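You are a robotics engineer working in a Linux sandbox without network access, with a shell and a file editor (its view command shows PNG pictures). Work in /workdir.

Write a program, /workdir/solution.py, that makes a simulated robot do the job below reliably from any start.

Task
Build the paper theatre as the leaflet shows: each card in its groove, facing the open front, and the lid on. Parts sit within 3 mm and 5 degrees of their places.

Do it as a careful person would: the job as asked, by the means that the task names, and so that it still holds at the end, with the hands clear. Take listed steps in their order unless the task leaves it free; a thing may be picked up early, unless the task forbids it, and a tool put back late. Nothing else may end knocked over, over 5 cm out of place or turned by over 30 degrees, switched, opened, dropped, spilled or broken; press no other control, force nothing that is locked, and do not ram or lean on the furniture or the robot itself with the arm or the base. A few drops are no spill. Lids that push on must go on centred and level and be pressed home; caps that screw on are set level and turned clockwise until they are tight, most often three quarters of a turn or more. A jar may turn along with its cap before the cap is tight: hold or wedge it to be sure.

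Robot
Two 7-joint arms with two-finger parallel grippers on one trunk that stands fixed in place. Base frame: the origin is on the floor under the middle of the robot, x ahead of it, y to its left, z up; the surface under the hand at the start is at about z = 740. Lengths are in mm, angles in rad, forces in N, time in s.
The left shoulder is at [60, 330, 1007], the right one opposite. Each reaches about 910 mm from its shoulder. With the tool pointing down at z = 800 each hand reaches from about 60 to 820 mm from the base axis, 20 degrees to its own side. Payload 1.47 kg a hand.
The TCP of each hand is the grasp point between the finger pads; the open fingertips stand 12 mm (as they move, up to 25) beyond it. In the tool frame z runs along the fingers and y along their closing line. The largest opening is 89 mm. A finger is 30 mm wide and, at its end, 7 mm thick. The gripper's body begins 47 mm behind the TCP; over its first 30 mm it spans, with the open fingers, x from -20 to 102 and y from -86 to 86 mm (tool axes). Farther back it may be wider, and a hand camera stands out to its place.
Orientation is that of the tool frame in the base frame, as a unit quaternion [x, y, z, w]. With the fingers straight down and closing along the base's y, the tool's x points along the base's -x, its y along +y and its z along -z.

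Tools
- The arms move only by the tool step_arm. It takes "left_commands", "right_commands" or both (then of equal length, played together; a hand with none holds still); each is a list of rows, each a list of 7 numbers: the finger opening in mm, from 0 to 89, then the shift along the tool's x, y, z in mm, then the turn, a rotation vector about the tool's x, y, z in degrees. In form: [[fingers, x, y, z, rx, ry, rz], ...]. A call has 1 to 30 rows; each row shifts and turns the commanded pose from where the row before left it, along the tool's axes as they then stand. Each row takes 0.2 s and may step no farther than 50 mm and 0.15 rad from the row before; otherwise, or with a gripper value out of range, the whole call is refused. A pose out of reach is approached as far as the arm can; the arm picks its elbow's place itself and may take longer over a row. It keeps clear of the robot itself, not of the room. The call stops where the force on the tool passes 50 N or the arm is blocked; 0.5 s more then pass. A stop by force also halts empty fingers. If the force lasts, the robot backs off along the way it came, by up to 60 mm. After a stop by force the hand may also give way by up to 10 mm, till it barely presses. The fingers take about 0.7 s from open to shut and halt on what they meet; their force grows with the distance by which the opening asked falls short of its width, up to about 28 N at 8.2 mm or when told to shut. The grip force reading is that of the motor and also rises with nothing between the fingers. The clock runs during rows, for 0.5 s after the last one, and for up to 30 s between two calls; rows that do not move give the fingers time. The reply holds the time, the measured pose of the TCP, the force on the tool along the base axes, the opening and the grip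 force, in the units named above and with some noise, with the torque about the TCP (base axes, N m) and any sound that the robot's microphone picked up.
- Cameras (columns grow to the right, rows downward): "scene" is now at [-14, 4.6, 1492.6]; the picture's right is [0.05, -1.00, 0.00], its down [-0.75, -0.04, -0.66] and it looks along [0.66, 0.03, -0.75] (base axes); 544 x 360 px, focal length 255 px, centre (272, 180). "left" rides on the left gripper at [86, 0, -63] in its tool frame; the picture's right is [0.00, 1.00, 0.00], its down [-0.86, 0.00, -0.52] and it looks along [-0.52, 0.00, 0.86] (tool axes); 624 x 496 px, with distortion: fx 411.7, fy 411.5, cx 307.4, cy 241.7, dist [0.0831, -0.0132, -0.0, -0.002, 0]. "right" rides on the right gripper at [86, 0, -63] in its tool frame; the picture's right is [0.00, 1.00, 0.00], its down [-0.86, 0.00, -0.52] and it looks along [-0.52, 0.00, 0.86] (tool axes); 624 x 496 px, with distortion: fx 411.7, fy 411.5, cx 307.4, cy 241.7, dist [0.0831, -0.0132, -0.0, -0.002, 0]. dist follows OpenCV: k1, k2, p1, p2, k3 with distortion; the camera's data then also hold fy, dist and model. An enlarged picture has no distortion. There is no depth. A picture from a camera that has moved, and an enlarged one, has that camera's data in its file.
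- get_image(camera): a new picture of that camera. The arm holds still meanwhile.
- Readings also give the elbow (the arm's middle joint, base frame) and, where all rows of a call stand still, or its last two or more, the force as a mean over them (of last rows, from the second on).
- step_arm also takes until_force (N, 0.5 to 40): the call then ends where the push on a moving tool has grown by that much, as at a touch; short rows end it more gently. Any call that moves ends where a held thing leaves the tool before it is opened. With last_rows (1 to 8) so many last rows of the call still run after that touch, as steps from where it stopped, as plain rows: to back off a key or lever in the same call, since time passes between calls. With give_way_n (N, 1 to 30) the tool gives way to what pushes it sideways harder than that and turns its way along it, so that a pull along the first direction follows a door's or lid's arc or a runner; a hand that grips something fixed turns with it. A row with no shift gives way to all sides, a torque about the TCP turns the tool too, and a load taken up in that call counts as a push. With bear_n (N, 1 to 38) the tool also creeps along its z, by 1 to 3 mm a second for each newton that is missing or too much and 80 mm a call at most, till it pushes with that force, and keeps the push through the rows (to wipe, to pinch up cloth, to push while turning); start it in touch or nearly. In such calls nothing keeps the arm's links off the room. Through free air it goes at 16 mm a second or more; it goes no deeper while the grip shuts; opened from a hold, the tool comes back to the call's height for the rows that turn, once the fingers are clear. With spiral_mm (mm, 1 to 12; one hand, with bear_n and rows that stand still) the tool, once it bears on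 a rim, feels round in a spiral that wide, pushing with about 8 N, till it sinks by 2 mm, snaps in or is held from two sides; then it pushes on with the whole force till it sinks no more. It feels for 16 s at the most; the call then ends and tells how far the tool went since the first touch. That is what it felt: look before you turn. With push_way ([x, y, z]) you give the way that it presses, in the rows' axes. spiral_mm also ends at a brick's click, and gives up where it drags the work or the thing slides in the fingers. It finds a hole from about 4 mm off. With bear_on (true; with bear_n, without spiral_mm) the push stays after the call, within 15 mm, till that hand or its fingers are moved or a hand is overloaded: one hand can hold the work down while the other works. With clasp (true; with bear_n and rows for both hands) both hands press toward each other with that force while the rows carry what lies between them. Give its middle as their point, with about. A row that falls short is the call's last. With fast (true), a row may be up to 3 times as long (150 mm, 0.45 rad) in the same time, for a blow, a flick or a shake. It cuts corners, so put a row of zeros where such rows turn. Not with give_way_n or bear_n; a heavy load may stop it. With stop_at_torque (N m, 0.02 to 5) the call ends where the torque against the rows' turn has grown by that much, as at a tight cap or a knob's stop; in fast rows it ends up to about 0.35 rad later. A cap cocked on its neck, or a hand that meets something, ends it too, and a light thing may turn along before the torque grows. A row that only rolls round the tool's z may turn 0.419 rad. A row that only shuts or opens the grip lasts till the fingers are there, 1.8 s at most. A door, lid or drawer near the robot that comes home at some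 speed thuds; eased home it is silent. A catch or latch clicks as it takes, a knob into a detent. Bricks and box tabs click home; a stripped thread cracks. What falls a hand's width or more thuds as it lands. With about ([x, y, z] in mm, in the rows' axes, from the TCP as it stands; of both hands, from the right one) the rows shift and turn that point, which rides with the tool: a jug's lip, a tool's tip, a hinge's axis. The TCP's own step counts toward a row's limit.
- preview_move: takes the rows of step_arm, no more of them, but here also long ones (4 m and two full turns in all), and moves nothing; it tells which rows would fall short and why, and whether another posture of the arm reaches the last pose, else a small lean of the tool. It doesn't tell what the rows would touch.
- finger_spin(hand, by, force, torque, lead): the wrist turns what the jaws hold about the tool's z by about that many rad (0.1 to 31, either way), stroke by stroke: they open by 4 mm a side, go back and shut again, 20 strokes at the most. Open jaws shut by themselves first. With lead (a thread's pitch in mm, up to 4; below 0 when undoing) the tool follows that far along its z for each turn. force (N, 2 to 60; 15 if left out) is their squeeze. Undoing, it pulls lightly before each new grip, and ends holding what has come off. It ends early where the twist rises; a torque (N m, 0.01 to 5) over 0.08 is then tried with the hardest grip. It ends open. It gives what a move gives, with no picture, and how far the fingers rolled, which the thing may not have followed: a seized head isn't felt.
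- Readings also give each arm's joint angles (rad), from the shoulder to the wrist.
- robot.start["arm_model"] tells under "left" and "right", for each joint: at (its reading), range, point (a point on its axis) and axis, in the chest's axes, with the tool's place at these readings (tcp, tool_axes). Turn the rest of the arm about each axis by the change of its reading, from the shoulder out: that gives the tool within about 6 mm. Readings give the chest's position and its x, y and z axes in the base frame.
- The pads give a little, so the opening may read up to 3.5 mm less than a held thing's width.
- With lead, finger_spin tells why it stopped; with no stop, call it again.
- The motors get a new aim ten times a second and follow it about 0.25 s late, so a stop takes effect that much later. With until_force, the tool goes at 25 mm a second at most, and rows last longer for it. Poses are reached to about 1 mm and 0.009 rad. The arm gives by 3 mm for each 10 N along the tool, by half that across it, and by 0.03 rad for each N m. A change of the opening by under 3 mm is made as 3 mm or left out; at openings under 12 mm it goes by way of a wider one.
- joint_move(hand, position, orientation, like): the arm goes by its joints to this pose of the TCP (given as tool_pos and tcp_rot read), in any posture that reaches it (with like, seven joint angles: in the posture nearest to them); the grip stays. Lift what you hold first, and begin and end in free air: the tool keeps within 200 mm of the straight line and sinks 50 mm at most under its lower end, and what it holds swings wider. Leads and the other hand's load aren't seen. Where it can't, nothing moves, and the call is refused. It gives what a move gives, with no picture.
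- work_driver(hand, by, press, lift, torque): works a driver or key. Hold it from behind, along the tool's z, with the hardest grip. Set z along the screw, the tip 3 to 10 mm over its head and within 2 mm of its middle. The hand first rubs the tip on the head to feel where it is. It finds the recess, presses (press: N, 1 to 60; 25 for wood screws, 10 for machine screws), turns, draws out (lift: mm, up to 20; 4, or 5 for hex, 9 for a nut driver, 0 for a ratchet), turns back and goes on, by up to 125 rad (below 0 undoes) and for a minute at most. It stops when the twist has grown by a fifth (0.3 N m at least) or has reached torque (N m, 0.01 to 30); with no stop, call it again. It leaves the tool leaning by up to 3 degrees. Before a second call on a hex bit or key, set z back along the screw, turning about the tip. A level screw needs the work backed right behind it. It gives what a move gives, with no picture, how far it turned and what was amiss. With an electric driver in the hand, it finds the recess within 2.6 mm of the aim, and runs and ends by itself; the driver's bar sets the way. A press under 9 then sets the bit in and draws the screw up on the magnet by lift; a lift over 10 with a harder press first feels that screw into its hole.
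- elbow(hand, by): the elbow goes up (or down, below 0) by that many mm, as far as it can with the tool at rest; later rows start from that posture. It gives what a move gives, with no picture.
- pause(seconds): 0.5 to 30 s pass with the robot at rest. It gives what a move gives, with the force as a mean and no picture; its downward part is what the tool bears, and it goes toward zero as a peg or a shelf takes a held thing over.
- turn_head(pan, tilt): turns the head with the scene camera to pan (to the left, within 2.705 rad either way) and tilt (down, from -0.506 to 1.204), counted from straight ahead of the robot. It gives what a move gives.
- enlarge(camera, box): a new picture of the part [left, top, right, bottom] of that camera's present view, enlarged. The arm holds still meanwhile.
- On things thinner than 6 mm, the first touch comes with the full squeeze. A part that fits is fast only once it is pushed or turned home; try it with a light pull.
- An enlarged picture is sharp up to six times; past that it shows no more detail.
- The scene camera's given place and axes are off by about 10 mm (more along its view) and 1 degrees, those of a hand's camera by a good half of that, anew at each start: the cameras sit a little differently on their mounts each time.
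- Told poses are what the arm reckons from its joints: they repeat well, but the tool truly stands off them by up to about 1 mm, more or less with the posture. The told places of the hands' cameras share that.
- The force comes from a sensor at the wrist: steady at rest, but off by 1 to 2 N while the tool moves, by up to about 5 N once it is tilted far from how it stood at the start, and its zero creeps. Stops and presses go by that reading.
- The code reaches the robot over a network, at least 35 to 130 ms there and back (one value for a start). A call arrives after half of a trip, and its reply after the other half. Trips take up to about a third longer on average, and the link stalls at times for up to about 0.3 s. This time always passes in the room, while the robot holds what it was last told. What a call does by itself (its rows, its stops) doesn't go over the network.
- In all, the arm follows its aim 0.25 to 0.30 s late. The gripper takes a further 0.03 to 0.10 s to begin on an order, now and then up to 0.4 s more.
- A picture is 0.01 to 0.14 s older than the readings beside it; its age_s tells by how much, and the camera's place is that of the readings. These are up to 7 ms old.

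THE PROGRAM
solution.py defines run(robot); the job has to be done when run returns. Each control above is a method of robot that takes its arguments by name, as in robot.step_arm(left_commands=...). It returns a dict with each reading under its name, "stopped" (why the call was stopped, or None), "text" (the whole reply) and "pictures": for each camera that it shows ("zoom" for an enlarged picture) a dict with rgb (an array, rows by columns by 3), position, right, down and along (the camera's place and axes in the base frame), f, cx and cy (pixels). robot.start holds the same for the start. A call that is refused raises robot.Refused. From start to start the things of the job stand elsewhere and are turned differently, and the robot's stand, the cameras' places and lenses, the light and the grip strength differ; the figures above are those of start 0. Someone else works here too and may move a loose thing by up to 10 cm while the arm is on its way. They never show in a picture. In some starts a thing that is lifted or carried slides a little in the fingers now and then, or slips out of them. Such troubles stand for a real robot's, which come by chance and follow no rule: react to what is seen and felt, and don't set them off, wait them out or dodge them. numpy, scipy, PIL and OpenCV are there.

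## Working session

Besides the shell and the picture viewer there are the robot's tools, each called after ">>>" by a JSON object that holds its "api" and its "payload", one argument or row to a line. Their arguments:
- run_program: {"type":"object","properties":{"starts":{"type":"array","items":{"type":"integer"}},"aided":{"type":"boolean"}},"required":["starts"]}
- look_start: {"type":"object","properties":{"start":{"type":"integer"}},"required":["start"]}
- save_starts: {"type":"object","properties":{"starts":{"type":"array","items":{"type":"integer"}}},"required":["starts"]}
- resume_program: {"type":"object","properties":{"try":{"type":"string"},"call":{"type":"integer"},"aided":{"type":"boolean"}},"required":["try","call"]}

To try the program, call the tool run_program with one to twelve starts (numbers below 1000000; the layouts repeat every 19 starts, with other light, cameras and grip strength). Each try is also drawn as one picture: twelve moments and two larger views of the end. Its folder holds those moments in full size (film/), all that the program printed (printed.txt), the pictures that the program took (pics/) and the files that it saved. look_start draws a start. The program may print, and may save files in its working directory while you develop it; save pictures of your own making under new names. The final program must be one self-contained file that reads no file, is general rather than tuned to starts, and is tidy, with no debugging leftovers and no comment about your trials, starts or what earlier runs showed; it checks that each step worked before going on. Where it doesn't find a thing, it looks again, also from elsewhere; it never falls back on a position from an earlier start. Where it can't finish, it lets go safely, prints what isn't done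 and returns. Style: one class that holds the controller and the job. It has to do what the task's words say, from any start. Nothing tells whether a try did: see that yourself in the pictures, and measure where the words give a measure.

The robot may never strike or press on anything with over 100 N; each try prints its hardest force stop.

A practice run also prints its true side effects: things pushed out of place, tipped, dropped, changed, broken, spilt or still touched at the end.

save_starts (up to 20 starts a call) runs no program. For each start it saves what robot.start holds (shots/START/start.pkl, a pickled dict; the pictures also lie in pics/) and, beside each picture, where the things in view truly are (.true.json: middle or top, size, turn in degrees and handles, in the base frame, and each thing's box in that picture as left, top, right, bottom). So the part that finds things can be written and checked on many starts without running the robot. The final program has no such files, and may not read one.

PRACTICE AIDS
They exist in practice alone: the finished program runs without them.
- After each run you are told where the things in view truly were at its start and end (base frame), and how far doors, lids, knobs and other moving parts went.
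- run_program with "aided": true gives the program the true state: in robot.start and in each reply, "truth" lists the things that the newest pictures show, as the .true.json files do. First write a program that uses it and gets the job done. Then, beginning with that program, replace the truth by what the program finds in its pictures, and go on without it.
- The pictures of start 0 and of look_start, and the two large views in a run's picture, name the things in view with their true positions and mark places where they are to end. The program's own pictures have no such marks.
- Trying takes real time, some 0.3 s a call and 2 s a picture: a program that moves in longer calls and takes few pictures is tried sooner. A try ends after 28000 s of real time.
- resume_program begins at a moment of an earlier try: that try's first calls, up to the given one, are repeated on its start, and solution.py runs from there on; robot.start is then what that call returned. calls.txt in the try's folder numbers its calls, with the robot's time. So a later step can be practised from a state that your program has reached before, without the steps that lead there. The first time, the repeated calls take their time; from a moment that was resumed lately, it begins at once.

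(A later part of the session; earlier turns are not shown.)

```bash
cd /workdir/dev; cat p3_ctrl.py p4_vision.py
```

```text
class Theatre:
    """The controller and the job. A step that another try may mend raises RuntimeError."""

    def __init__(self, robot):
        self.robot = robot
        self.state = robot.start
        self.opening = {hand: OPEN for hand in SIDE}
        self.aim = {hand: self.tool(hand) for hand in SIDE}
        self.arm = {hand: self.measure_arm(hand) for hand in SIDE}
        self.mount = {camera: np.eye(4) for camera in ("scene", *SIDE)}
        self.gains = dict.fromkeys(self.mount)
        self.models = {"case": case_model(), "lid": lid_model()}
        for name in ORDER:
            self.models[name] = card_model(name, in_stand=False)
            self.models["standing " + name] = card_model(name, in_stand=True)
        for board, stands in STANDS.items():
            self.models[board] = board_model(stands)
        self.card_holds = card_holds()
        self.overview, self.tiles = None, []
        self.place = {}
        self.waiting = list(ORDER)
        self.table, self.edge_places = upright((BODY[0][1][0], 0, TABLE), 0), None
        self.last_seen = None

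    # ------------------------------------------------------------------ arms

    def measure_arm(self, hand):
        """Shoulder, greatest stretch, and the wrist's place behind and beside the tool."""
        model = self.robot.start["arm_model"][hand]
        points, axis = np.array(model["point"]), np.array(model["axis"][6])
        wrist = points[5] - model["tcp"]
        return {"shoulder": points[1] + self.robot.start["chest position"],
                "stretch": norm(points[3] - points[1]) + norm(points[4] - points[3]),
                "behind": abs(wrist @ axis), "beside": norm(np.cross(wrist, axis))}

    def tool(self, hand):
        pose = frame(self.state[hand + "_tool_pos"])
        pose[:3, :3] = Rotation.from_quat(self.state[hand + "_tcp_rot"]).as_matrix()
        return pose

    def spare_reach(self, hand, pose):
        arm, axis = self.arm[hand], pose[..., :3, 2]
        line = pose[..., :3, 3] - arm["behind"] * axis - arm["shoulder"]
        across = norm(np.cross(line, axis), axis=-1) - arm["beside"]
        return arm["stretch"] - 13.0 - np.hypot((line * axis).sum(-1), across)

    def can_reach(self, hand, poses):
        """Which poses are neither too far off nor too near the shoulder, and within the roll's range."""
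        line = poses[..., :3, 3] - self.arm[hand]["shoulder"]
        wrist = (line - self.arm[hand]["behind"] * poses[..., :3, 2])[..., :2]
        facing = (poses[..., :2, 0] * wrist).sum(-1) / norm(wrist, axis=-1)
        return ((self.spare_reach(hand, poses) > 0) & (facing > -0.94)
                & (np.minimum(norm(wrist, axis=-1), norm(line[..., :2], axis=-1)) > 235))

    def way_is_open(self, hand, *poses):
        """Asks the robot whether the arm would get through the poses."""
        rows = [[float(value) for value in row] for row in self.rows(hand, poses, 200.0, 30.0)]
        try:
            return "fall short" not in self.robot.preview_move(**{hand + "_commands": rows})["text"]
        except self.robot.Refused:
            return False

    def leaned(self, hand, pose, outward=None, about=None):
        """The pose with the wrist leaned toward the shoulder just as far as reach asks."""
        if outward is None:
            outward = pose[:3, 3] - self.arm[hand]["shoulder"]
        axis = np.cross(outward, UP)
        for lean in np.arange(0.0, 45.0, 0.5):
            trial = turned(pose, axis / norm(axis) * lean, about)
            if self.spare_reach(hand, trial) >= 0:
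                return trial
        raise RuntimeError(f"a place is out of the {hand} arm's reach")

    def split(self, hand, pose):
        """Position, tilt, yaw and wrist roll; the yaw is counted on through the roll's range."""
        axis = np.cross(-UP, pose[:3, 2])
        tilt = axis / max(norm(axis), 1e-9) * np.degrees(np.arccos(np.clip(-pose[2, 2], -1, 1)))
        line = pose[:3, 3] - self.arm[hand]["shoulder"]
        bearing = heading(line)
        roll = wrap(yaw_of(turned(pose, -tilt)) - bearing - 180.0)
        return np.r_[pose[:3, 3], tilt, bearing + 180.0 + roll], roll

    def rows(self, hand, poses, step, turn=8.0):
        """Rows of step_arm that lead through the poses."""
        last = self.aim[hand]
        start, roll = self.split(hand, last)
        joint = SIDE[hand] * np.degrees(self.state[hand + "_joint angles"][6])
        start[6] += 360.0 * round((joint - roll) / 360.0)
        rows = []
        for pose in poses:
            end = self.split(hand, pose)[0]
            if abs(wrap(end[6] - start[6])) < 20:
                end[6] = start[6] + wrap(end[6] - start[6])
            way = end - start
            count = int(np.ceil(max(norm(way[:3]) / step, (norm(way[3:6]) + abs(way[6])) / turn, 1)))
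            for i in range(1, count + 1):
                at = start + way * i / count
                here = turned(pointing_down(at[:3], at[6]), at[3:6])
                change = inv(last) @ here
                rows.append([self.opening[hand], *change[:3, 3], *turn_of(change)])
                last = here
            start = end
        return rows

    def play(self, hand, rows, **options):
        for first in range(0, len(rows), 30):
            part = [[float(value) for value in row] for row in rows[first:first + 30]]
            self.state = self.robot.step_arm(**{hand + "_commands": part}, **options)
            if self.state["stopped"]:
                return False
        return True

    def still(self, hand, count=2):
        return [[self.opening[hand], 0, 0, 0, 0, 0, 0]] * count

    def track(self, hand, aim):
        """Notes the commanded pose, which lies within the arm's resolution of the measured one."""
        tool = self.tool(hand)
        self.aim[hand] = shifted(turned(tool, np.clip(turn_of(aim @ inv(tool)), -0.33, 0.33)),
                                 np.clip(aim[:3, 3] - tool[:3, 3], -0.65, 0.65))

    def move(self, hand, *poses, step=40.0, until=None):
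        """Goes through the poses; False where a touch or a loss ended the move early."""
        options = {"until_force": until} if until else {}
        carrying = self.holds(hand)
        arrived = self.play(hand, self.rows(hand, poses, step) + self.still(hand), **options)
        if not arrived:
            self.rest()
        self.track(hand, poses[-1])
        if carrying:
            self.last_seen = self.tool(hand)[:3, 3]
        if arrived and not until and (apart(poses[-1], self.tool(hand)) > (8, 3)).any():
            raise RuntimeError(f"the {hand} arm fell short of its aim")
        return arrived

    def rest(self, seconds=0.5):
        self.state = self.robot.pause(seconds=seconds)

    def grip(self, hand, opening):
        self.opening[hand] = opening
        self.play(hand, self.still(hand, 4))
        return self.state[hand + "_finger_gap"]

    def holds(self, hand):
        return self.opening[hand] == 0 and self.state[hand + "_finger_gap"] > 0.5

    def let_go(self, hand):
        """Lowers what a hand holds until it rests, opens the fingers and draws back."""
        if self.holds(hand):
            drop = max(self.aim[hand][2, 3] - TABLE - FINGERTIP, 0)
            self.move(hand, shifted(self.aim[hand], -drop * UP), step=5, until=4)
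        if self.opening[hand] == 0:
            self.grip(hand, self.state[hand + "_finger_gap"] + 18)
        self.move(hand, self.leaned(hand, self.aim[hand] @ frame((0, 0, -35))), step=10)

    def parking(self, hand):
        return pointing_down((540, 500 * SIDE[hand], TABLE + 290), 90 * SIDE[hand])

    def unfold(self, hand):
        """From any posture to the parking place, with the elbow up and the wrist mid-range."""
        pose = self.parking(hand)
        try:
            self.state = self.robot.joint_move(
                hand=hand, position=pose[:3, 3].tolist(),
                orientation=Rotation.from_matrix(pose[:3, :3]).as_quat().tolist(),
                like=[-0.25, 0.15, -0.1, 1.75, 0.0, 1.25, -1.9])
        except self.robot.Refused:
            pass
        self.track(hand, pose)
        self.move(hand, pose)

    # --------------------------------------------------------------- cameras

    def view(self, camera, picture):
        told = frame(picture["position"])
        axes = np.column_stack([picture[axis] for axis in ("right", "down", "along")])
        told[:3, :3] = Rotation.from_matrix(axes).as_matrix()
        view = {"camera": camera, "told": told, "tones": {},
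                "image": cv2.GaussianBlur(picture["rgb"].astype(np.float32), (0, 0), 0.7),
                "focal": np.array([picture["f"], picture.get("fy", picture["f"])]),
                "centre": np.array([picture["cx"], picture["cy"]]) - 0.5,
                "dist": picture.get("dist", np.zeros(5)),
                "grippers": [(self.tool(hand), gripper_boxes(self.state[hand + "_finger_gap"]))
                             for hand in SIDE]}
        if self.gains[camera] is None:
            self.gains[camera] = white_balance(view)
        if self.gains[camera] is not None:
            view["image"] *= self.gains[camera]
        return view

    def look(self, camera):
        return self.view(camera, self.robot.get_image(camera=camera)["pictures"][camera])

    def eye(self, view):
        return view["told"] @ self.mount[view["camera"]]

    def zoom(self, point, width):
        """The scene camera's enlarged view of a field that wide around a point."""
        local = carry(inv(self.eye(self.overview)), point)
        size = np.array(self.overview["image"].shape[1::-1])
        half = size / size[0] * min(width / 2 * self.overview["focal"][0] / local[2], size[0] / 2)
        middle = np.clip(project(self.overview, local), half, size - half)
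        box = [int(round(value)) for value in (*(middle - half), *(middle + half))]
        return self.view("scene", self.robot.enlarge(camera="scene", box=box)["pictures"]["zoom"])

    def unhidden(self, view, eye, points, things):
        """Which points are not hidden by the things or by the grippers."""
        solids = [(at, self.models[thing]["boxes"]) for thing, at in things] + view["grippers"]
        return ~np.any([hidden(carry(inv(at), points), carry(inv(at), eye[:3, 3]), boxes)
                        for at, boxes in solids], 0)

    def scan(self, view, name, guess, span, step, turns, axes, screens):
        """Scores shifts along two axes and turns about the third; gives the peaks, the best first."""
        model, seen = self.models[name], inv(self.eye(view))
        blur = max(0.45 * step * view["focal"][0] / norm(carry(seen, guess[:3, 3])), 1.0)
        line_up = np.arange(-span, span + 0.01, step)
        shifts = np.stack(np.meshgrid(line_up, line_up), -1).reshape(-1, 2) @ axes[:, :2].T
        moved = (shifts @ seen[:3, :3].T).astype(np.float32)[:, None]
        probes = model.get("probes")
        maps = ([cv2.GaussianBlur(tone(view, colour), (0, 0), blur) for colour, _, _ in probes]
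                if probes else edge_field(view, blur))
        results = []
        for turn in turns:
            pose = turned(guess, axes[:, 2] * turn)
            local = seen @ pose
            if probes:
                score = sum(weight * sample(image, project(view, carry(local, points) + moved)).mean(1)
                            for image, (_, points, weight) in zip(maps, probes))
            else:
                shown = self.unhidden(view, self.eye(view), carry(pose, model["points"]), [(name, pose), *screens])
                chosen = np.flatnonzero(shown & (model["bold"] | (blur < 2.5)))[::2]
                if len(chosen) < 8:
                    continue
                points = carry(local, model["points"][chosen])
                way = project(view, points + model["along"][chosen] @ local[:3, :3].T) - project(view, points)
                angle = 2 * np.arctan2(way[:, 1], way[:, 0])
                wanted = -np.column_stack([np.cos(angle), np.sin(angle)])
                score = (sample(maps, project(view, points + moved)) * wanted).sum(2).mean(1)
            square = score.reshape(len(line_up), -1)
            peaks = np.flatnonzero(square >= cv2.dilate(square, np.ones((5, 5))))
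            results += [(score[i], shifted(pose, shifts[i])) for i in peaks[np.argsort(-score[peaks])[:5]]]
        return sorted(results, key=lambda result: -result[0])

    def locate(self, view, name, guess, span, swing, spread, lifts=(0,), axes=np.eye(3), screens=()):
        """Looks for a part within span mm and swing degrees of a guess.

        Gives how sure the find is, from 0 to 1, and the pose that fits the picture best.
        """
        step, tries = (8.0, 30 if name == "case" else 4) if span > 60 else (4.0, 3)
        turns = np.linspace(-swing, swing, 2 * int(np.ceil(swing / (7.5 if swing > 30 else 5.0))) + 1)
        found = self.scan(view, name, guess, 0, 2.0, [0], axes, screens)
        for lift in lifts:
            picked = []
            for _, pose in self.scan(view, name, shifted(guess, axes[:, 2] * lift), span, step, turns, axes, screens):
                if len(picked) < tries and all((apart(other, pose) > (15, 16)).any() for other in picked):
                    picked.append(pose)
                    found += self.scan(view, name, pose, step + 2, 2.0, range(-6, 7, 2), axes, screens)[:1]
        found = sorted(found, key=lambda result: -result[0])[:4 + len(lifts)]
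        best = 0.0, guess
        for (score, pose), reaches in product(found, ((8, 5, 3, 2), (4, 3, 3, 2))):
            if score > 0.65 * found[0][0]:
                (pose,), (share,), _ = self.fit([view], [(name, pose, spread)], reaches=reaches, screens=screens)
                sure = share * min(score / self.models[name]["full"], 1.0)
                best = max(best, (sure, pose), key=lambda result: result[0])
        return best

    def match(self, view, eye, name, pose, things, reach):
        """Pairs the part's edge samples that should be in sight with edges in the picture."""
        model, local = self.models[name], inv(eye) @ pose
        points = model["points"]
        pixels = project(view, carry(local, points))
        shown = ((pixels > reach + 4) & (pixels < np.array(view["image"].shape[1::-1]) - reach - 5)).all(1)
        shown &= self.unhidden(view, eye, carry(pose, points), things)
        if "faces" in model:
            facing = np.einsum("nfk,nk->nf", model["faces"], inv(local)[:3, 3] - points) > 0
            shown &= facing[:, 0] != facing[:, 1]
        if not shown.any():
            return None
        points, pixels = points[shown], pixels[shown]
        normals = (project(view, carry(local, points + model["along"][shown])) - pixels)[:, ::-1] * (-1, 1)
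        normals /= norm(normals, axis=1, keepdims=True) + 1e-9
        toward = project(view, carry(local, points + model["toward"][shown])) - pixels
        offset, weight = find_edges(view, model, pixels, normals, np.sign((toward * normals).sum(1)), reach)
        return points, pixels + offset[:, None] * normals, normals, weight

    def fit(self, views, parts, loose=None, reaches=(8, 5, 3, 2), screens=()):
        """Fits parts, given as (name, pose, spread), and the cameras' mounts to the views' edges.

        Gives the poses, the share of each part's edges that were found, and the mounts.
        Screens are further (name, pose) that only hide things; loose is the mounts' spread.
        """
        cameras = sorted({view["camera"] for view in views})
        origins = [pose for _, pose, _ in parts] + [self.mount[camera] for camera in cameras]
        spread = np.concatenate([spread for _, _, spread in parts]
                                + [(loose or {}).get(camera, FIXED) for camera in cameras])
        change = np.zeros(len(spread))

        def placed(values):
            return [origin @ frame(v[:3], v[3:]) for origin, v in zip(origins, values.reshape(-1, 6))]

        def eye_of(view, poses):
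            return view["told"] @ poses[len(parts) + cameras.index(view["camera"])]

        def misses(values):
            poses = placed(values)
            return np.concatenate([
                ((project(view, carry(inv(eye_of(view, poses)) @ poses[i], points)) - pixels) * normals).sum(1)
                for view, i, (points, pixels, normals, _) in pairs])

        for reach in reaches:
            poses = placed(change)
            things = [(part[0], pose) for part, pose in zip(parts, poses)] + list(screens)
            pairs = [(view, i, self.match(view, eye_of(view, poses), part[0], poses[i], things, reach))
                     for view in views for i, part in enumerate(parts)]
            pairs = [pair for pair in pairs if pair[2] is not None]
            if not pairs:
                return origins[:len(parts)], [0.0] * len(parts), self.mount
            strength = np.concatenate([pair[2][3] for pair in pairs])
            miss = misses(change)
            slopes = np.column_stack([(misses(change + nudge) - miss) / 0.01
                                      for nudge in np.eye(len(change)) * 0.01])
            step = np.zeros(len(change))
            for scale in (0.5 * reach, 0.35 * reach, 0.25 * reach, 0.25 * reach):
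                weight = strength / (1 + ((miss + slopes @ step) / scale) ** 2) ** 2 / 0.5
                step = -np.linalg.solve(slopes.T @ (slopes * weight[:, None]) + np.diag(spread ** -2.0),
                                        slopes.T @ (miss * weight) + change / spread ** 2)
            change += step
        good = (np.abs(misses(change)) < 1.2) & (strength > 0)
        owner = np.concatenate([np.full(len(pair[2][3]), pair[1]) for pair in pairs])
        shares = [good[owner == i].sum() / max((owner == i).sum(), 20) for i in range(len(parts))]
        poses = placed(change)
        return poses[:len(parts)], shares, {**self.mount, **dict(zip(cameras, poses[len(parts):]))}
```

```bash
cd /workdir/dev; cat p5_job.py p7_main.py
```

```text
    # --------------------------------------------------------- finding parts

    def nearer_hand(self, pose):
        return min(SIDE, key=lambda hand: norm(pose[:3, 3] - self.arm[hand]["shoulder"]))

    def park(self, hand):
        try:
            if norm(self.tool(hand)[:3, 3] - self.parking(hand)[:3, 3]) > 10:
                self.travel(hand, self.parking(hand))
        except RuntimeError:
            self.unfold(hand)
        if np.abs(np.array(self.state[hand + "_joint angles"])[[0, 2, 4]]).max() > 1.0:
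            self.unfold(hand)

    def park_hands(self):
        for hand in sorted(SIDE, key=lambda hand: self.tool(hand)[2, 3]):
            self.park(hand)

    def way_to(self, hand, pose):
        """Up, across above everything on the table, and down to a pose."""
        return [self.leaned(hand, shifted(end, UP * (TRAVEL - end[2, 3])))
                for end in (self.tool(hand), pose) if end[2, 3] < TRAVEL - 5] + [pose]

    def travel(self, hand, pose):
        return self.move(hand, *self.way_to(hand, pose))

    def hover(self, hand, point, yaw, aside=0.0, back=20.0):
        """Brings the hand over a point so that its camera has what lies below in view."""
        self.park(OTHER[hand])
        self.travel(hand, self.leaned(hand, pointing_down(point, yaw) @ frame((back, aside, 0))))
        return self.look(hand)

    def survey(self, by_hand=False):
        """Pictures of the whole table, each with the place that it shows."""
        if by_hand:
            zones = [(x, y, TABLE + 290) for y in (450, 200, -50, -300) for x in (450, 680)]
            self.tiles = [(self.hover("left" if y > 0 else "right", (x, y, z), 180), (x, y))
                          for x, y, z in zones]
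        self.park_hands()
        if not by_hand:
            self.tiles = [(self.zoom((640, y, TABLE + 40), 640), (640, y)) for y in (420, 80, -260)]

    def sightings(self, name):
        """Yields where a part seems to be: by the last survey first, then by new ones."""
        height = {"case": 0.0, "lid": BOARD + LID_HEIGHT}.get(name, BOARD + CARD[2])
        swing = 180 if name in ("case", "lid") else 60
        for attempt in range(4):
            if attempt:
                self.survey(by_hand=attempt == 2)
            jitter = upright((3 * attempt, 3 * attempt, TABLE + height), 2 * attempt - 90)
            lifts = np.arange(-attempt, attempt + 1) * 12
            sure, pose = max((self.locate(view, name, shifted(jitter, (*zone, 0)), 260, swing, ROUGH, lifts)
                              for view, zone in self.tiles), key=lambda result: result[0])
            if sure > (0.5 if attempt < 2 else 0.35):
                yield levelled(pose, TABLE + height)
        raise RuntimeError(f"the {name} was not found")

    def calibrate(self, hand):
        """Looks at the case from four sides, for its place and for how the hand's camera sits."""
        views, seen = [], []
        case, lifts = self.place["case"], np.arange(-45, 46, 4.5)
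        for yaw, aside in ((90, 40), (150, -40), (210, 40), (270, -40))[::SIDE[hand]]:
            views.append(self.hover(hand, carry(case, UP * (CASE_Z + 135)), yaw, aside))
            sure, pose = self.locate(views[-1], "case", case, 56, 15, ROUGH, lifts)
            if sure < 0.7:
                return False
            seen.append(pose)
            case, lifts = levelled(pose), pose[2, 3] - TABLE + np.arange(-9, 10, 4.5)
        terms = np.vstack([np.c_[view["told"][:3, :3], -np.eye(3)[:, :2]] for view in views])
        gaps = np.concatenate([UP * TABLE - pose[:3, 3] for pose in seen])
        solution = np.linalg.lstsq(terms, gaps, rcond=None)[0]
        if np.abs(terms @ solution - gaps).max() > 3:
            return False
        self.mount[hand] = shifted(self.mount[hand], solution[:3])
        case = upright((*solution[3:], TABLE), yaw_of(case))
        (case,), (share,), self.mount = self.fit(views, [("case", case, STANDING * (1, 1, 0.05, 1, 1, 1))],
                                                 loose={hand: UNKNOWN_MOUNT}, reaches=(8, 6, 4, 3, 2))
        self.place["case"] = case
        return share > 0.7

    def calibrate_head(self):
        """Sets the head's camera by the case, whose place a hand has just measured."""
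        case = self.place["case"]
        self.park_hands()
        view = self.zoom(carry(case, UP * 50), 400)
        sure, seen = self.locate(view, "case", case, 56, 10, ROUGH, lifts=range(-36, 37, 9))
        if sure < 0.6:
            return False
        shift = view["told"][:3, :3].T @ (case[:3, 3] - seen[:3, 3])
        self.mount["scene"] = shifted(self.mount["scene"], shift)
        _, (share,), self.mount = self.fit([view], [("case", case, FIXED)], loose={"scene": UNKNOWN_MOUNT * 2})
        return share > 0.6

    # -------------------------------------------------------------- the case

    def work_place(self):
        """A bare place that both hands reach well, with a clear way to it from the case."""
        view, start = self.look("scene"), self.place["case"][:3, 3]
        corner, cell = np.array([250.0, -350.0, TABLE]), 5.0
        grid = corner + cell * np.stack(np.mgrid[:130, :160, :1], -1)[:, :, 0]
        wooden = sample(tone(view, "wood"), project(view, carry(inv(self.eye(view)), grid)))
        bare = (cv2.blur(wooden, (5, 5)) > 0.3) | (norm(grid - start, axis=2) < 100)
        room = cell * cv2.distanceTransform(bare.astype(np.uint8), cv2.DIST_L2, 5)

        def cost(spot):
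            way = sample(room, (line(start, spot, 12) - corner)[:, 1::-1] / cell)
            there = room[tuple(((spot - corner)[:2] / cell).astype(int))]
            return norm(spot[:2] - (450, 30)) + 8 * max(110 - there, 0) + 4 * max(95 - way.min(), 0)

        return upright(min(grid[30:70:2, 40:120:2].reshape(-1, 3), key=cost), -90)

    def wall_hold(self, hand, goal):
        """The handiest hold on a wall of the case for carrying it to the goal."""
        case, options = self.place["case"], []
        level, side = CASE_Z - 8, (CASE_X + RIB_X) / 2
        for point, yaw, bother in (((0, (CASE_Y + WALL_Y) / 2, level), 0, 0),
                                   ((side, 12, level), 90, 80), ((-side, 12, level), 90, 80)):
            for flip in (0, 180):
                pose = case @ pointing_down(point, yaw + flip)
                along = pose[:3, 0] * np.sign(pose[:3, 0] @ (pose[:3, 3] - self.arm[hand]["shoulder"]))
                try:
                    hold = inv(case) @ shifted(self.leaned(hand, shifted(pose, UP * 40), along), UP * -40)
                except RuntimeError:
                    continue
                (first, roll), (last, end_roll) = (self.split(hand, at @ hold) for at in (case, goal))
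                strain = 10 * max(abs(roll) - 140, abs(end_roll) - 140, 0)
                options.append((bother + strain + 10 * norm(first[3:6]) + abs(last[6] - first[6]) / 2,
                                hold, last[6] - first[6]))
        if not options:
            raise RuntimeError("the case is out of reach")
        return min(options, key=lambda option: option[0])[1:]

    def carry_case(self, hand, goal):
        case = self.place["case"]
        hold, turn = self.wall_hold(hand, goal)
        self.opening[hand] = 34.0
        self.travel(hand, shifted(case @ hold, UP * 42))
        if self.move(hand, case @ hold, step=5, until=5) and self.grip(hand, 0.0) > 3:
            way = [upright(case[:3, 3] + (goal - case)[:3, 3] * part + UP * 20, yaw_of(case) + turn * part)
                   for part in np.linspace(0, 1, int(abs(turn) / 5) + 12)]
            if self.move(hand, *[pose @ hold for pose in way], step=12):
                self.move(hand, goal @ hold, step=4, until=8)
            self.place["case"] = levelled(self.tool(hand) @ inv(hold))
        self.grip(hand, 34.0)
        self.move(hand, self.tool(hand) @ frame((0, 0, -45)), step=15)
        self.opening[hand] = OPEN

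    def set_out_case(self):
        """Stands the case between the hands with its open front toward the robot."""
        for _ in range(3):
            for case in self.sightings("case"):
                self.place["case"], hand = case, self.nearer_hand(case)
                if self.calibrate(hand) and self.calibrate_head():
                    break
            goal = self.work_place()
            self.carry_case(hand, goal)
            if all(self.calibrate(hand) for hand in (hand, OTHER[hand])):
                if (apart(goal, self.place["case"]) < (40, 15)).all() and self.calibrate_head():
                    return
            self.survey()
        raise RuntimeError("the case could not be set out")

    # ------------------------------------------------------ taking and aiming

    def find(self, name, offset, spread):
        """The hand for a part and the part's pose, as that hand sees it from an offset."""
        for pose in self.sightings(name):
            for _ in range(3):
                hand = self.nearer_hand(pose)
                self.opening[hand] = OPEN
                yaw = 180 if name == "lid" else yaw_of(pose) + (180 if hand == "left" else 0)
                view = self.hover(hand, carry(pose, offset), yaw)
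                sure, seen = self.locate(view, name, pose, 48, 25, spread)
                if sure < 0.6:
                    break
                if (apart(pose, seen) < (15, 12)).all():
                    return hand, seen
                pose = levelled(seen, pose[2, 3])

    def sight(self, hand, name, held):
        """Measures the case and the part held over it, with the head and the hand at once.

        Gives the part's pose in the hand, or None where the two were not both made out.
        """
        case, part = levelled(self.place["case"]), self.tool(hand) @ held
        views = [self.zoom(carry(case, UP * 95), 380), self.look(hand)]
        if name == "lid":
            spread = BY_KNOB
            _, part = self.locate(views[1], name, part, 8, 15, spread, lifts=(-10, -5, 0), axes=part[:3, :3])
        else:
            spread = PINCHED
            _, part = self.locate(views[0], name, part, 24, 25, spread, axes=part[:3, [2, 0, 1]])
        sure, case = self.locate(views[0], "case", case, 12, 5, STANDING, screens=[(name, part)])
        if sure < 0.55:
            wide = self.zoom(carry(case, UP * 50), 640)
            sure, case = self.locate(wide, "case", case, 136, 60, STANDING, screens=[(name, part)])
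            if sure > 0.5:
                self.place["case"] = levelled(case)
            return None
        (case, part), shares, _ = self.fit(views, [("case", levelled(case), STANDING), (name, part, spread)],
                                           loose={"scene": KNOWN_MOUNT}, reaches=(8, 6, 4, 3, 2, 2))
        self.note("sight", name, shares, inv(case) @ part, inv(self.tool(hand)) @ part, case)
        if min(shares) < 0.6:
            return None
        self.place["case"] = case
        return inv(self.tool(hand)) @ part

    def line_up(self, hand, name, held, goal):
        """Steers the held part to a pose in the case's frame; gives its pose in the hand."""
        clearance = 22.0
        for attempt in range(8):
            aim = self.place["case"] @ shifted(goal, UP * clearance)
            if apart(aim, self.tool(hand) @ held)[0] > 50:
                self.travel(hand, aim @ inv(held))
            else:
                self.move(hand, aim @ inv(held), step=8)
            if not self.holds(hand):
                raise RuntimeError(f"the {name} slipped out of the fingers")
            seen = self.sight(hand, name, held)
            if seen is None:
                clearance = 24.0 + 3 * attempt
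                continue
            held = seen
            if (apart(self.place["case"] @ goal, self.tool(hand) @ held) < (2.5, 1.5)).all():
                return held
            clearance = 0.0
        raise RuntimeError(f"the {name} could not be lined up with the case")

    def lead(self, hand, held, poses, step, until):
        """Leads the held part through poses in the case's frame, up to a touch."""
        return self.move(hand, *[self.place["case"] @ pose @ inv(held) for pose in poses], step=step, until=until)

    # ------------------------------------------------------------- the cards

    def take_card(self, name):
        """Draws a card from its stand; gives the hand and the card's pose in it."""
        hand, card = self.find("standing " + name, (0, -50, 125), LEANING)
        self.last_seen, hold = card[:3, 3], edge_hold(0, 180 if hand == "left" else 0)
        grasp = self.leaned(hand, card @ hold, card[:3, 1], carry(card, (0, 0, -CARD[2])))
        self.opening[hand] = 30.0 + 2.5 * apart(card @ hold, grasp)[1]
        self.move(hand, self.leaned(hand, grasp @ frame((0, 0, -35))))
        if not self.move(hand, grasp, step=5, until=4) or not 0.6 < self.grip(hand, 0.0) < 4:
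            self.let_go(hand)
            raise RuntimeError(f"the {name} card was missed")
        self.move(hand, self.leaned(hand, grasp @ frame((0, 0, -25))), step=5)
        return hand, inv(hold)

    def insert_card(self, name, hand, held):
        """Dips one corner into the groove, draws it to the wall, and levels the card going down."""
        groove = GROOVES[ORDER.index(name)]

        def dipped(gap, height, tilt=4.0):
            corner = (WALL_X - gap + min(height, 0) * np.tan(np.radians(tilt)), groove, CASE_Z + height)
            return frame(corner, (0, tilt, 0)) @ frame((-CARD[0], 0, CARD[2]))

        for attempt in range(5):
            held = self.line_up(hand, name, held, dipped(2.6, 5))
            level = frame((0, groove, CASE_Z + CARD[2] - 16))
            tips = carry(level @ inv(held), [(-15, 0, FINGERTIP), (15, 0, FINGERTIP)])[:, 2].min() - CASE_Z
            push = 0.3 + 0.4 * attempt
            if (self.lead(hand, held, [dipped(2.6, 5), dipped(2.6, -4)], 1.5, 3.5)
                    and self.lead(hand, held, [dipped(-push, -4), dipped(-push, -12)], 1.5, 7)
                    and self.lead(hand, held, [level, shifted(level, UP * (2.5 - tips))], 4, 9)):
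                self.grip(hand, 20.0)
                return
            self.note("blocked", name, inv(self.place["case"]) @ self.tool(hand) @ held)
            depth = CASE_Z + CARD[2] - (inv(self.place["case"]) @ self.tool(hand) @ held)[2, 3]
            self.move(hand, shifted(self.aim[hand], UP * (depth + 25)), step=5)
        raise RuntimeError(f"the {name} card would not go into its groove")

    def seat(self, name):
        return frame((0, GROOVES[ORDER.index(name)], FLOOR + CARD[2]))

    def card_is_seated(self, name):
        view = self.zoom(carry(self.place["case"], UP * 60), 350)
        _, case = self.locate(view, "case", levelled(self.place["case"]), 12, 5, STANDING)
        (case, card), shares, _ = self.fit([view], [("case", case, STANDING),
                                                    (name, case @ self.seat(name), SLOTTED)])
        self.note("seated", name, shares, inv(case) @ card)
        return min(shares) > 0.5 and (apart(case @ self.seat(name), card) < (2.5, 2)).all()

    def install_card(self, name):
        """Brings a card into its groove, from its stand or from wherever it has got to."""
        self.last_seen = dict(self.things(None))[name][:3, 3]
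        for attempt in range(6):
            try:
                self.insert_card(name, *(self.regain_card(name) if attempt else self.take_card(name)))
            except RuntimeError as trouble:
                print(f"Trying again, as {trouble}.")
            self.park_hands()
            if not any(map(self.holds, SIDE)) and self.card_is_seated(name):
                self.models["case"]["boxes"].append(carry(self.seat(name), [-CARD, CARD]))
                self.waiting.remove(name)
                return
        raise LookupError(f"the {name} card could not be seated")

    # --------------------------------------------------------------- the lid

    def find_fallen_lid(self):
        """Searches for the lid on the table, on the case and leaning on it; gives a hand and its pose."""
        self.check_places()
        case = levelled(self.place["case"])
        for zone in self.zones():
            views = self.look_around(zone, (-100, 0, 100))
            guesses = [(upright((*zone[:2], TABLE + 18), 0), 200)]
            if norm((case[:3, 3] - zone)[:2]) < 250:
                guesses += [(case @ frame(UP * (CASE_Z + 8)), 56)]
                guesses += [(case @ upright(0, yaw) @ frame((0, -105, 65), (50, 0, 0)), 56) for yaw in range(0, 360, 90)]
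            sure, lid = max((self.locate(view, "lid", guess, span, 180, FALLEN, axes=guess[:3, :3])
                             for view in views for guess, span in guesses), key=lambda result: result[0])
            (lid,), (share,), _ = self.fit(views, [("lid", lid, FALLEN)], reaches=(14, 8, 5, 3, 2), screens=self.things("lid"))
            self.note("fallen lid", sure, share, lid)
            if min(sure, share) > 0.55:
                self.last_seen = lid[:3, 3]
                return self.nearer_hand(lid), lid
        raise LookupError("the lid was not found")

    def take_lid(self, hand, lid):
        """Lifts the lid by its knob; gives the lid's pose in the hand."""
        case = self.place["case"]
        outline = np.stack(np.mgrid[-45:116:20, -90:91:20, :1], -1).reshape(-1, 3)

        def cost(hold):
            beside = np.abs(carry(inv(case) @ lid @ hold, outline))[:, :2] - (CASE_X, CASE_Y)
            rolls = [abs(self.split(hand, at @ hold)[1]) for at in (lid, case)]
            return max(rolls) + 20 * max(10 - beside.max(1).min(), 0)

        hold = min((pointing_down(UP * (FINGERTIP + 2), yaw) for yaw in range(0, 360, 15)), key=cost)
        self.opening[hand] = 50.0
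        self.park(OTHER[hand])
        self.travel(hand, lid @ shifted(hold, UP * 35))
        if not self.move(hand, lid @ hold, step=5, until=5) or not 15 < self.grip(hand, 0.0) < 28:
            self.let_go(hand)
            raise RuntimeError("the lid was missed")
        self.move(hand, shifted(lid @ hold, UP * 20), step=5)
        return inv(hold)

    def put_lid_on(self, hand, held):
        """Hooks a back corner of the lid over the case's, draws it snug, levels and presses it."""
        def dipped(gap, height, tilt=3.0):
            corner = frame((CASE_X + gap, CASE_Y + gap, CASE_Z + height), (-tilt, tilt, 0))
            return corner @ frame((-CASE_X - LID_PLAY, -CASE_Y - LID_PLAY, LID_HEIGHT))

        for attempt in range(5):
            held = self.line_up(hand, "lid", held, dipped(3, 5))
            pull = 0.2 + 0.3 * attempt
            if (self.lead(hand, held, [dipped(3, 5), dipped(3, -3.5)], 1.5, 4)
                    and self.lead(hand, held, [dipped(-pull, -3.5), dipped(-pull, -3.5, 1.5), dipped(-pull, -3.5, 0)], 1, 8)):
                self.lead(hand, held, [shifted(LID_HOME, UP * 3), shifted(LID_HOME, UP * -7)], 1, 15)
                self.note("lid down", inv(self.place["case"]) @ self.tool(hand) @ held)
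                self.grip(hand, 50.0)
                return
            self.note("blocked lid", inv(self.place["case"]) @ self.tool(hand) @ held)
            self.move(hand, shifted(self.aim[hand], UP * 25), step=5)
        raise RuntimeError("the lid would not go on")

    def lid_is_on(self, hand):
        self.opening[hand], home = OPEN, self.place["case"] @ LID_HOME
        view = self.hover(hand, carry(home, UP * 146), 180)
        sure, lid = self.locate(view, "lid", home, 12, 5, ROUGH)
        self.note("lid on", sure, inv(home) @ lid)
        return sure > 0.6 and (apart(home, lid) < (2.4, 1.5)).all()

    def install_lid(self):
        hand, self.last_seen = self.nearer_hand(self.place["lid"]), self.place["lid"][:3, 3]
        for attempt in range(6):
            try:
                hand, lid = self.find_fallen_lid() if attempt else self.find("lid", UP * 170, STANDING)
                self.put_lid_on(hand, self.take_lid(hand, lid))
            except RuntimeError as trouble:
                print(f"Trying again, as {trouble}.")
                if self.holds(hand):
                    self.let_go(hand)
            if self.lid_is_on(hand):
                return
        raise LookupError("the lid could not be put on")

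    # ----------------------------------------------------------------- the job

    def get_ready(self):
        for hand in SIDE:
            self.unfold(hand)
        self.state = self.robot.turn_head(pan=0.1, tilt=0.85)
        self.overview = self.look("scene")
        self.survey()
        self.set_out_case()
        self.survey()
        self.note_places()

    def build(self):
        try:
            self.get_ready()
            for name in ORDER:
                self.install_card(name)
            self.install_lid()
            print("The theatre is built.")
        except Exception as trouble:
            print(f"Given up, as {trouble}. Not in place: {', '.join([*self.waiting, 'lid'])}.")
        for hand in SIDE:
            with suppress(RuntimeError, self.robot.Refused):
                if self.holds(hand):
                    self.let_go(hand)
                self.park(hand)


def run(robot):
    Theatre(robot).build()
```

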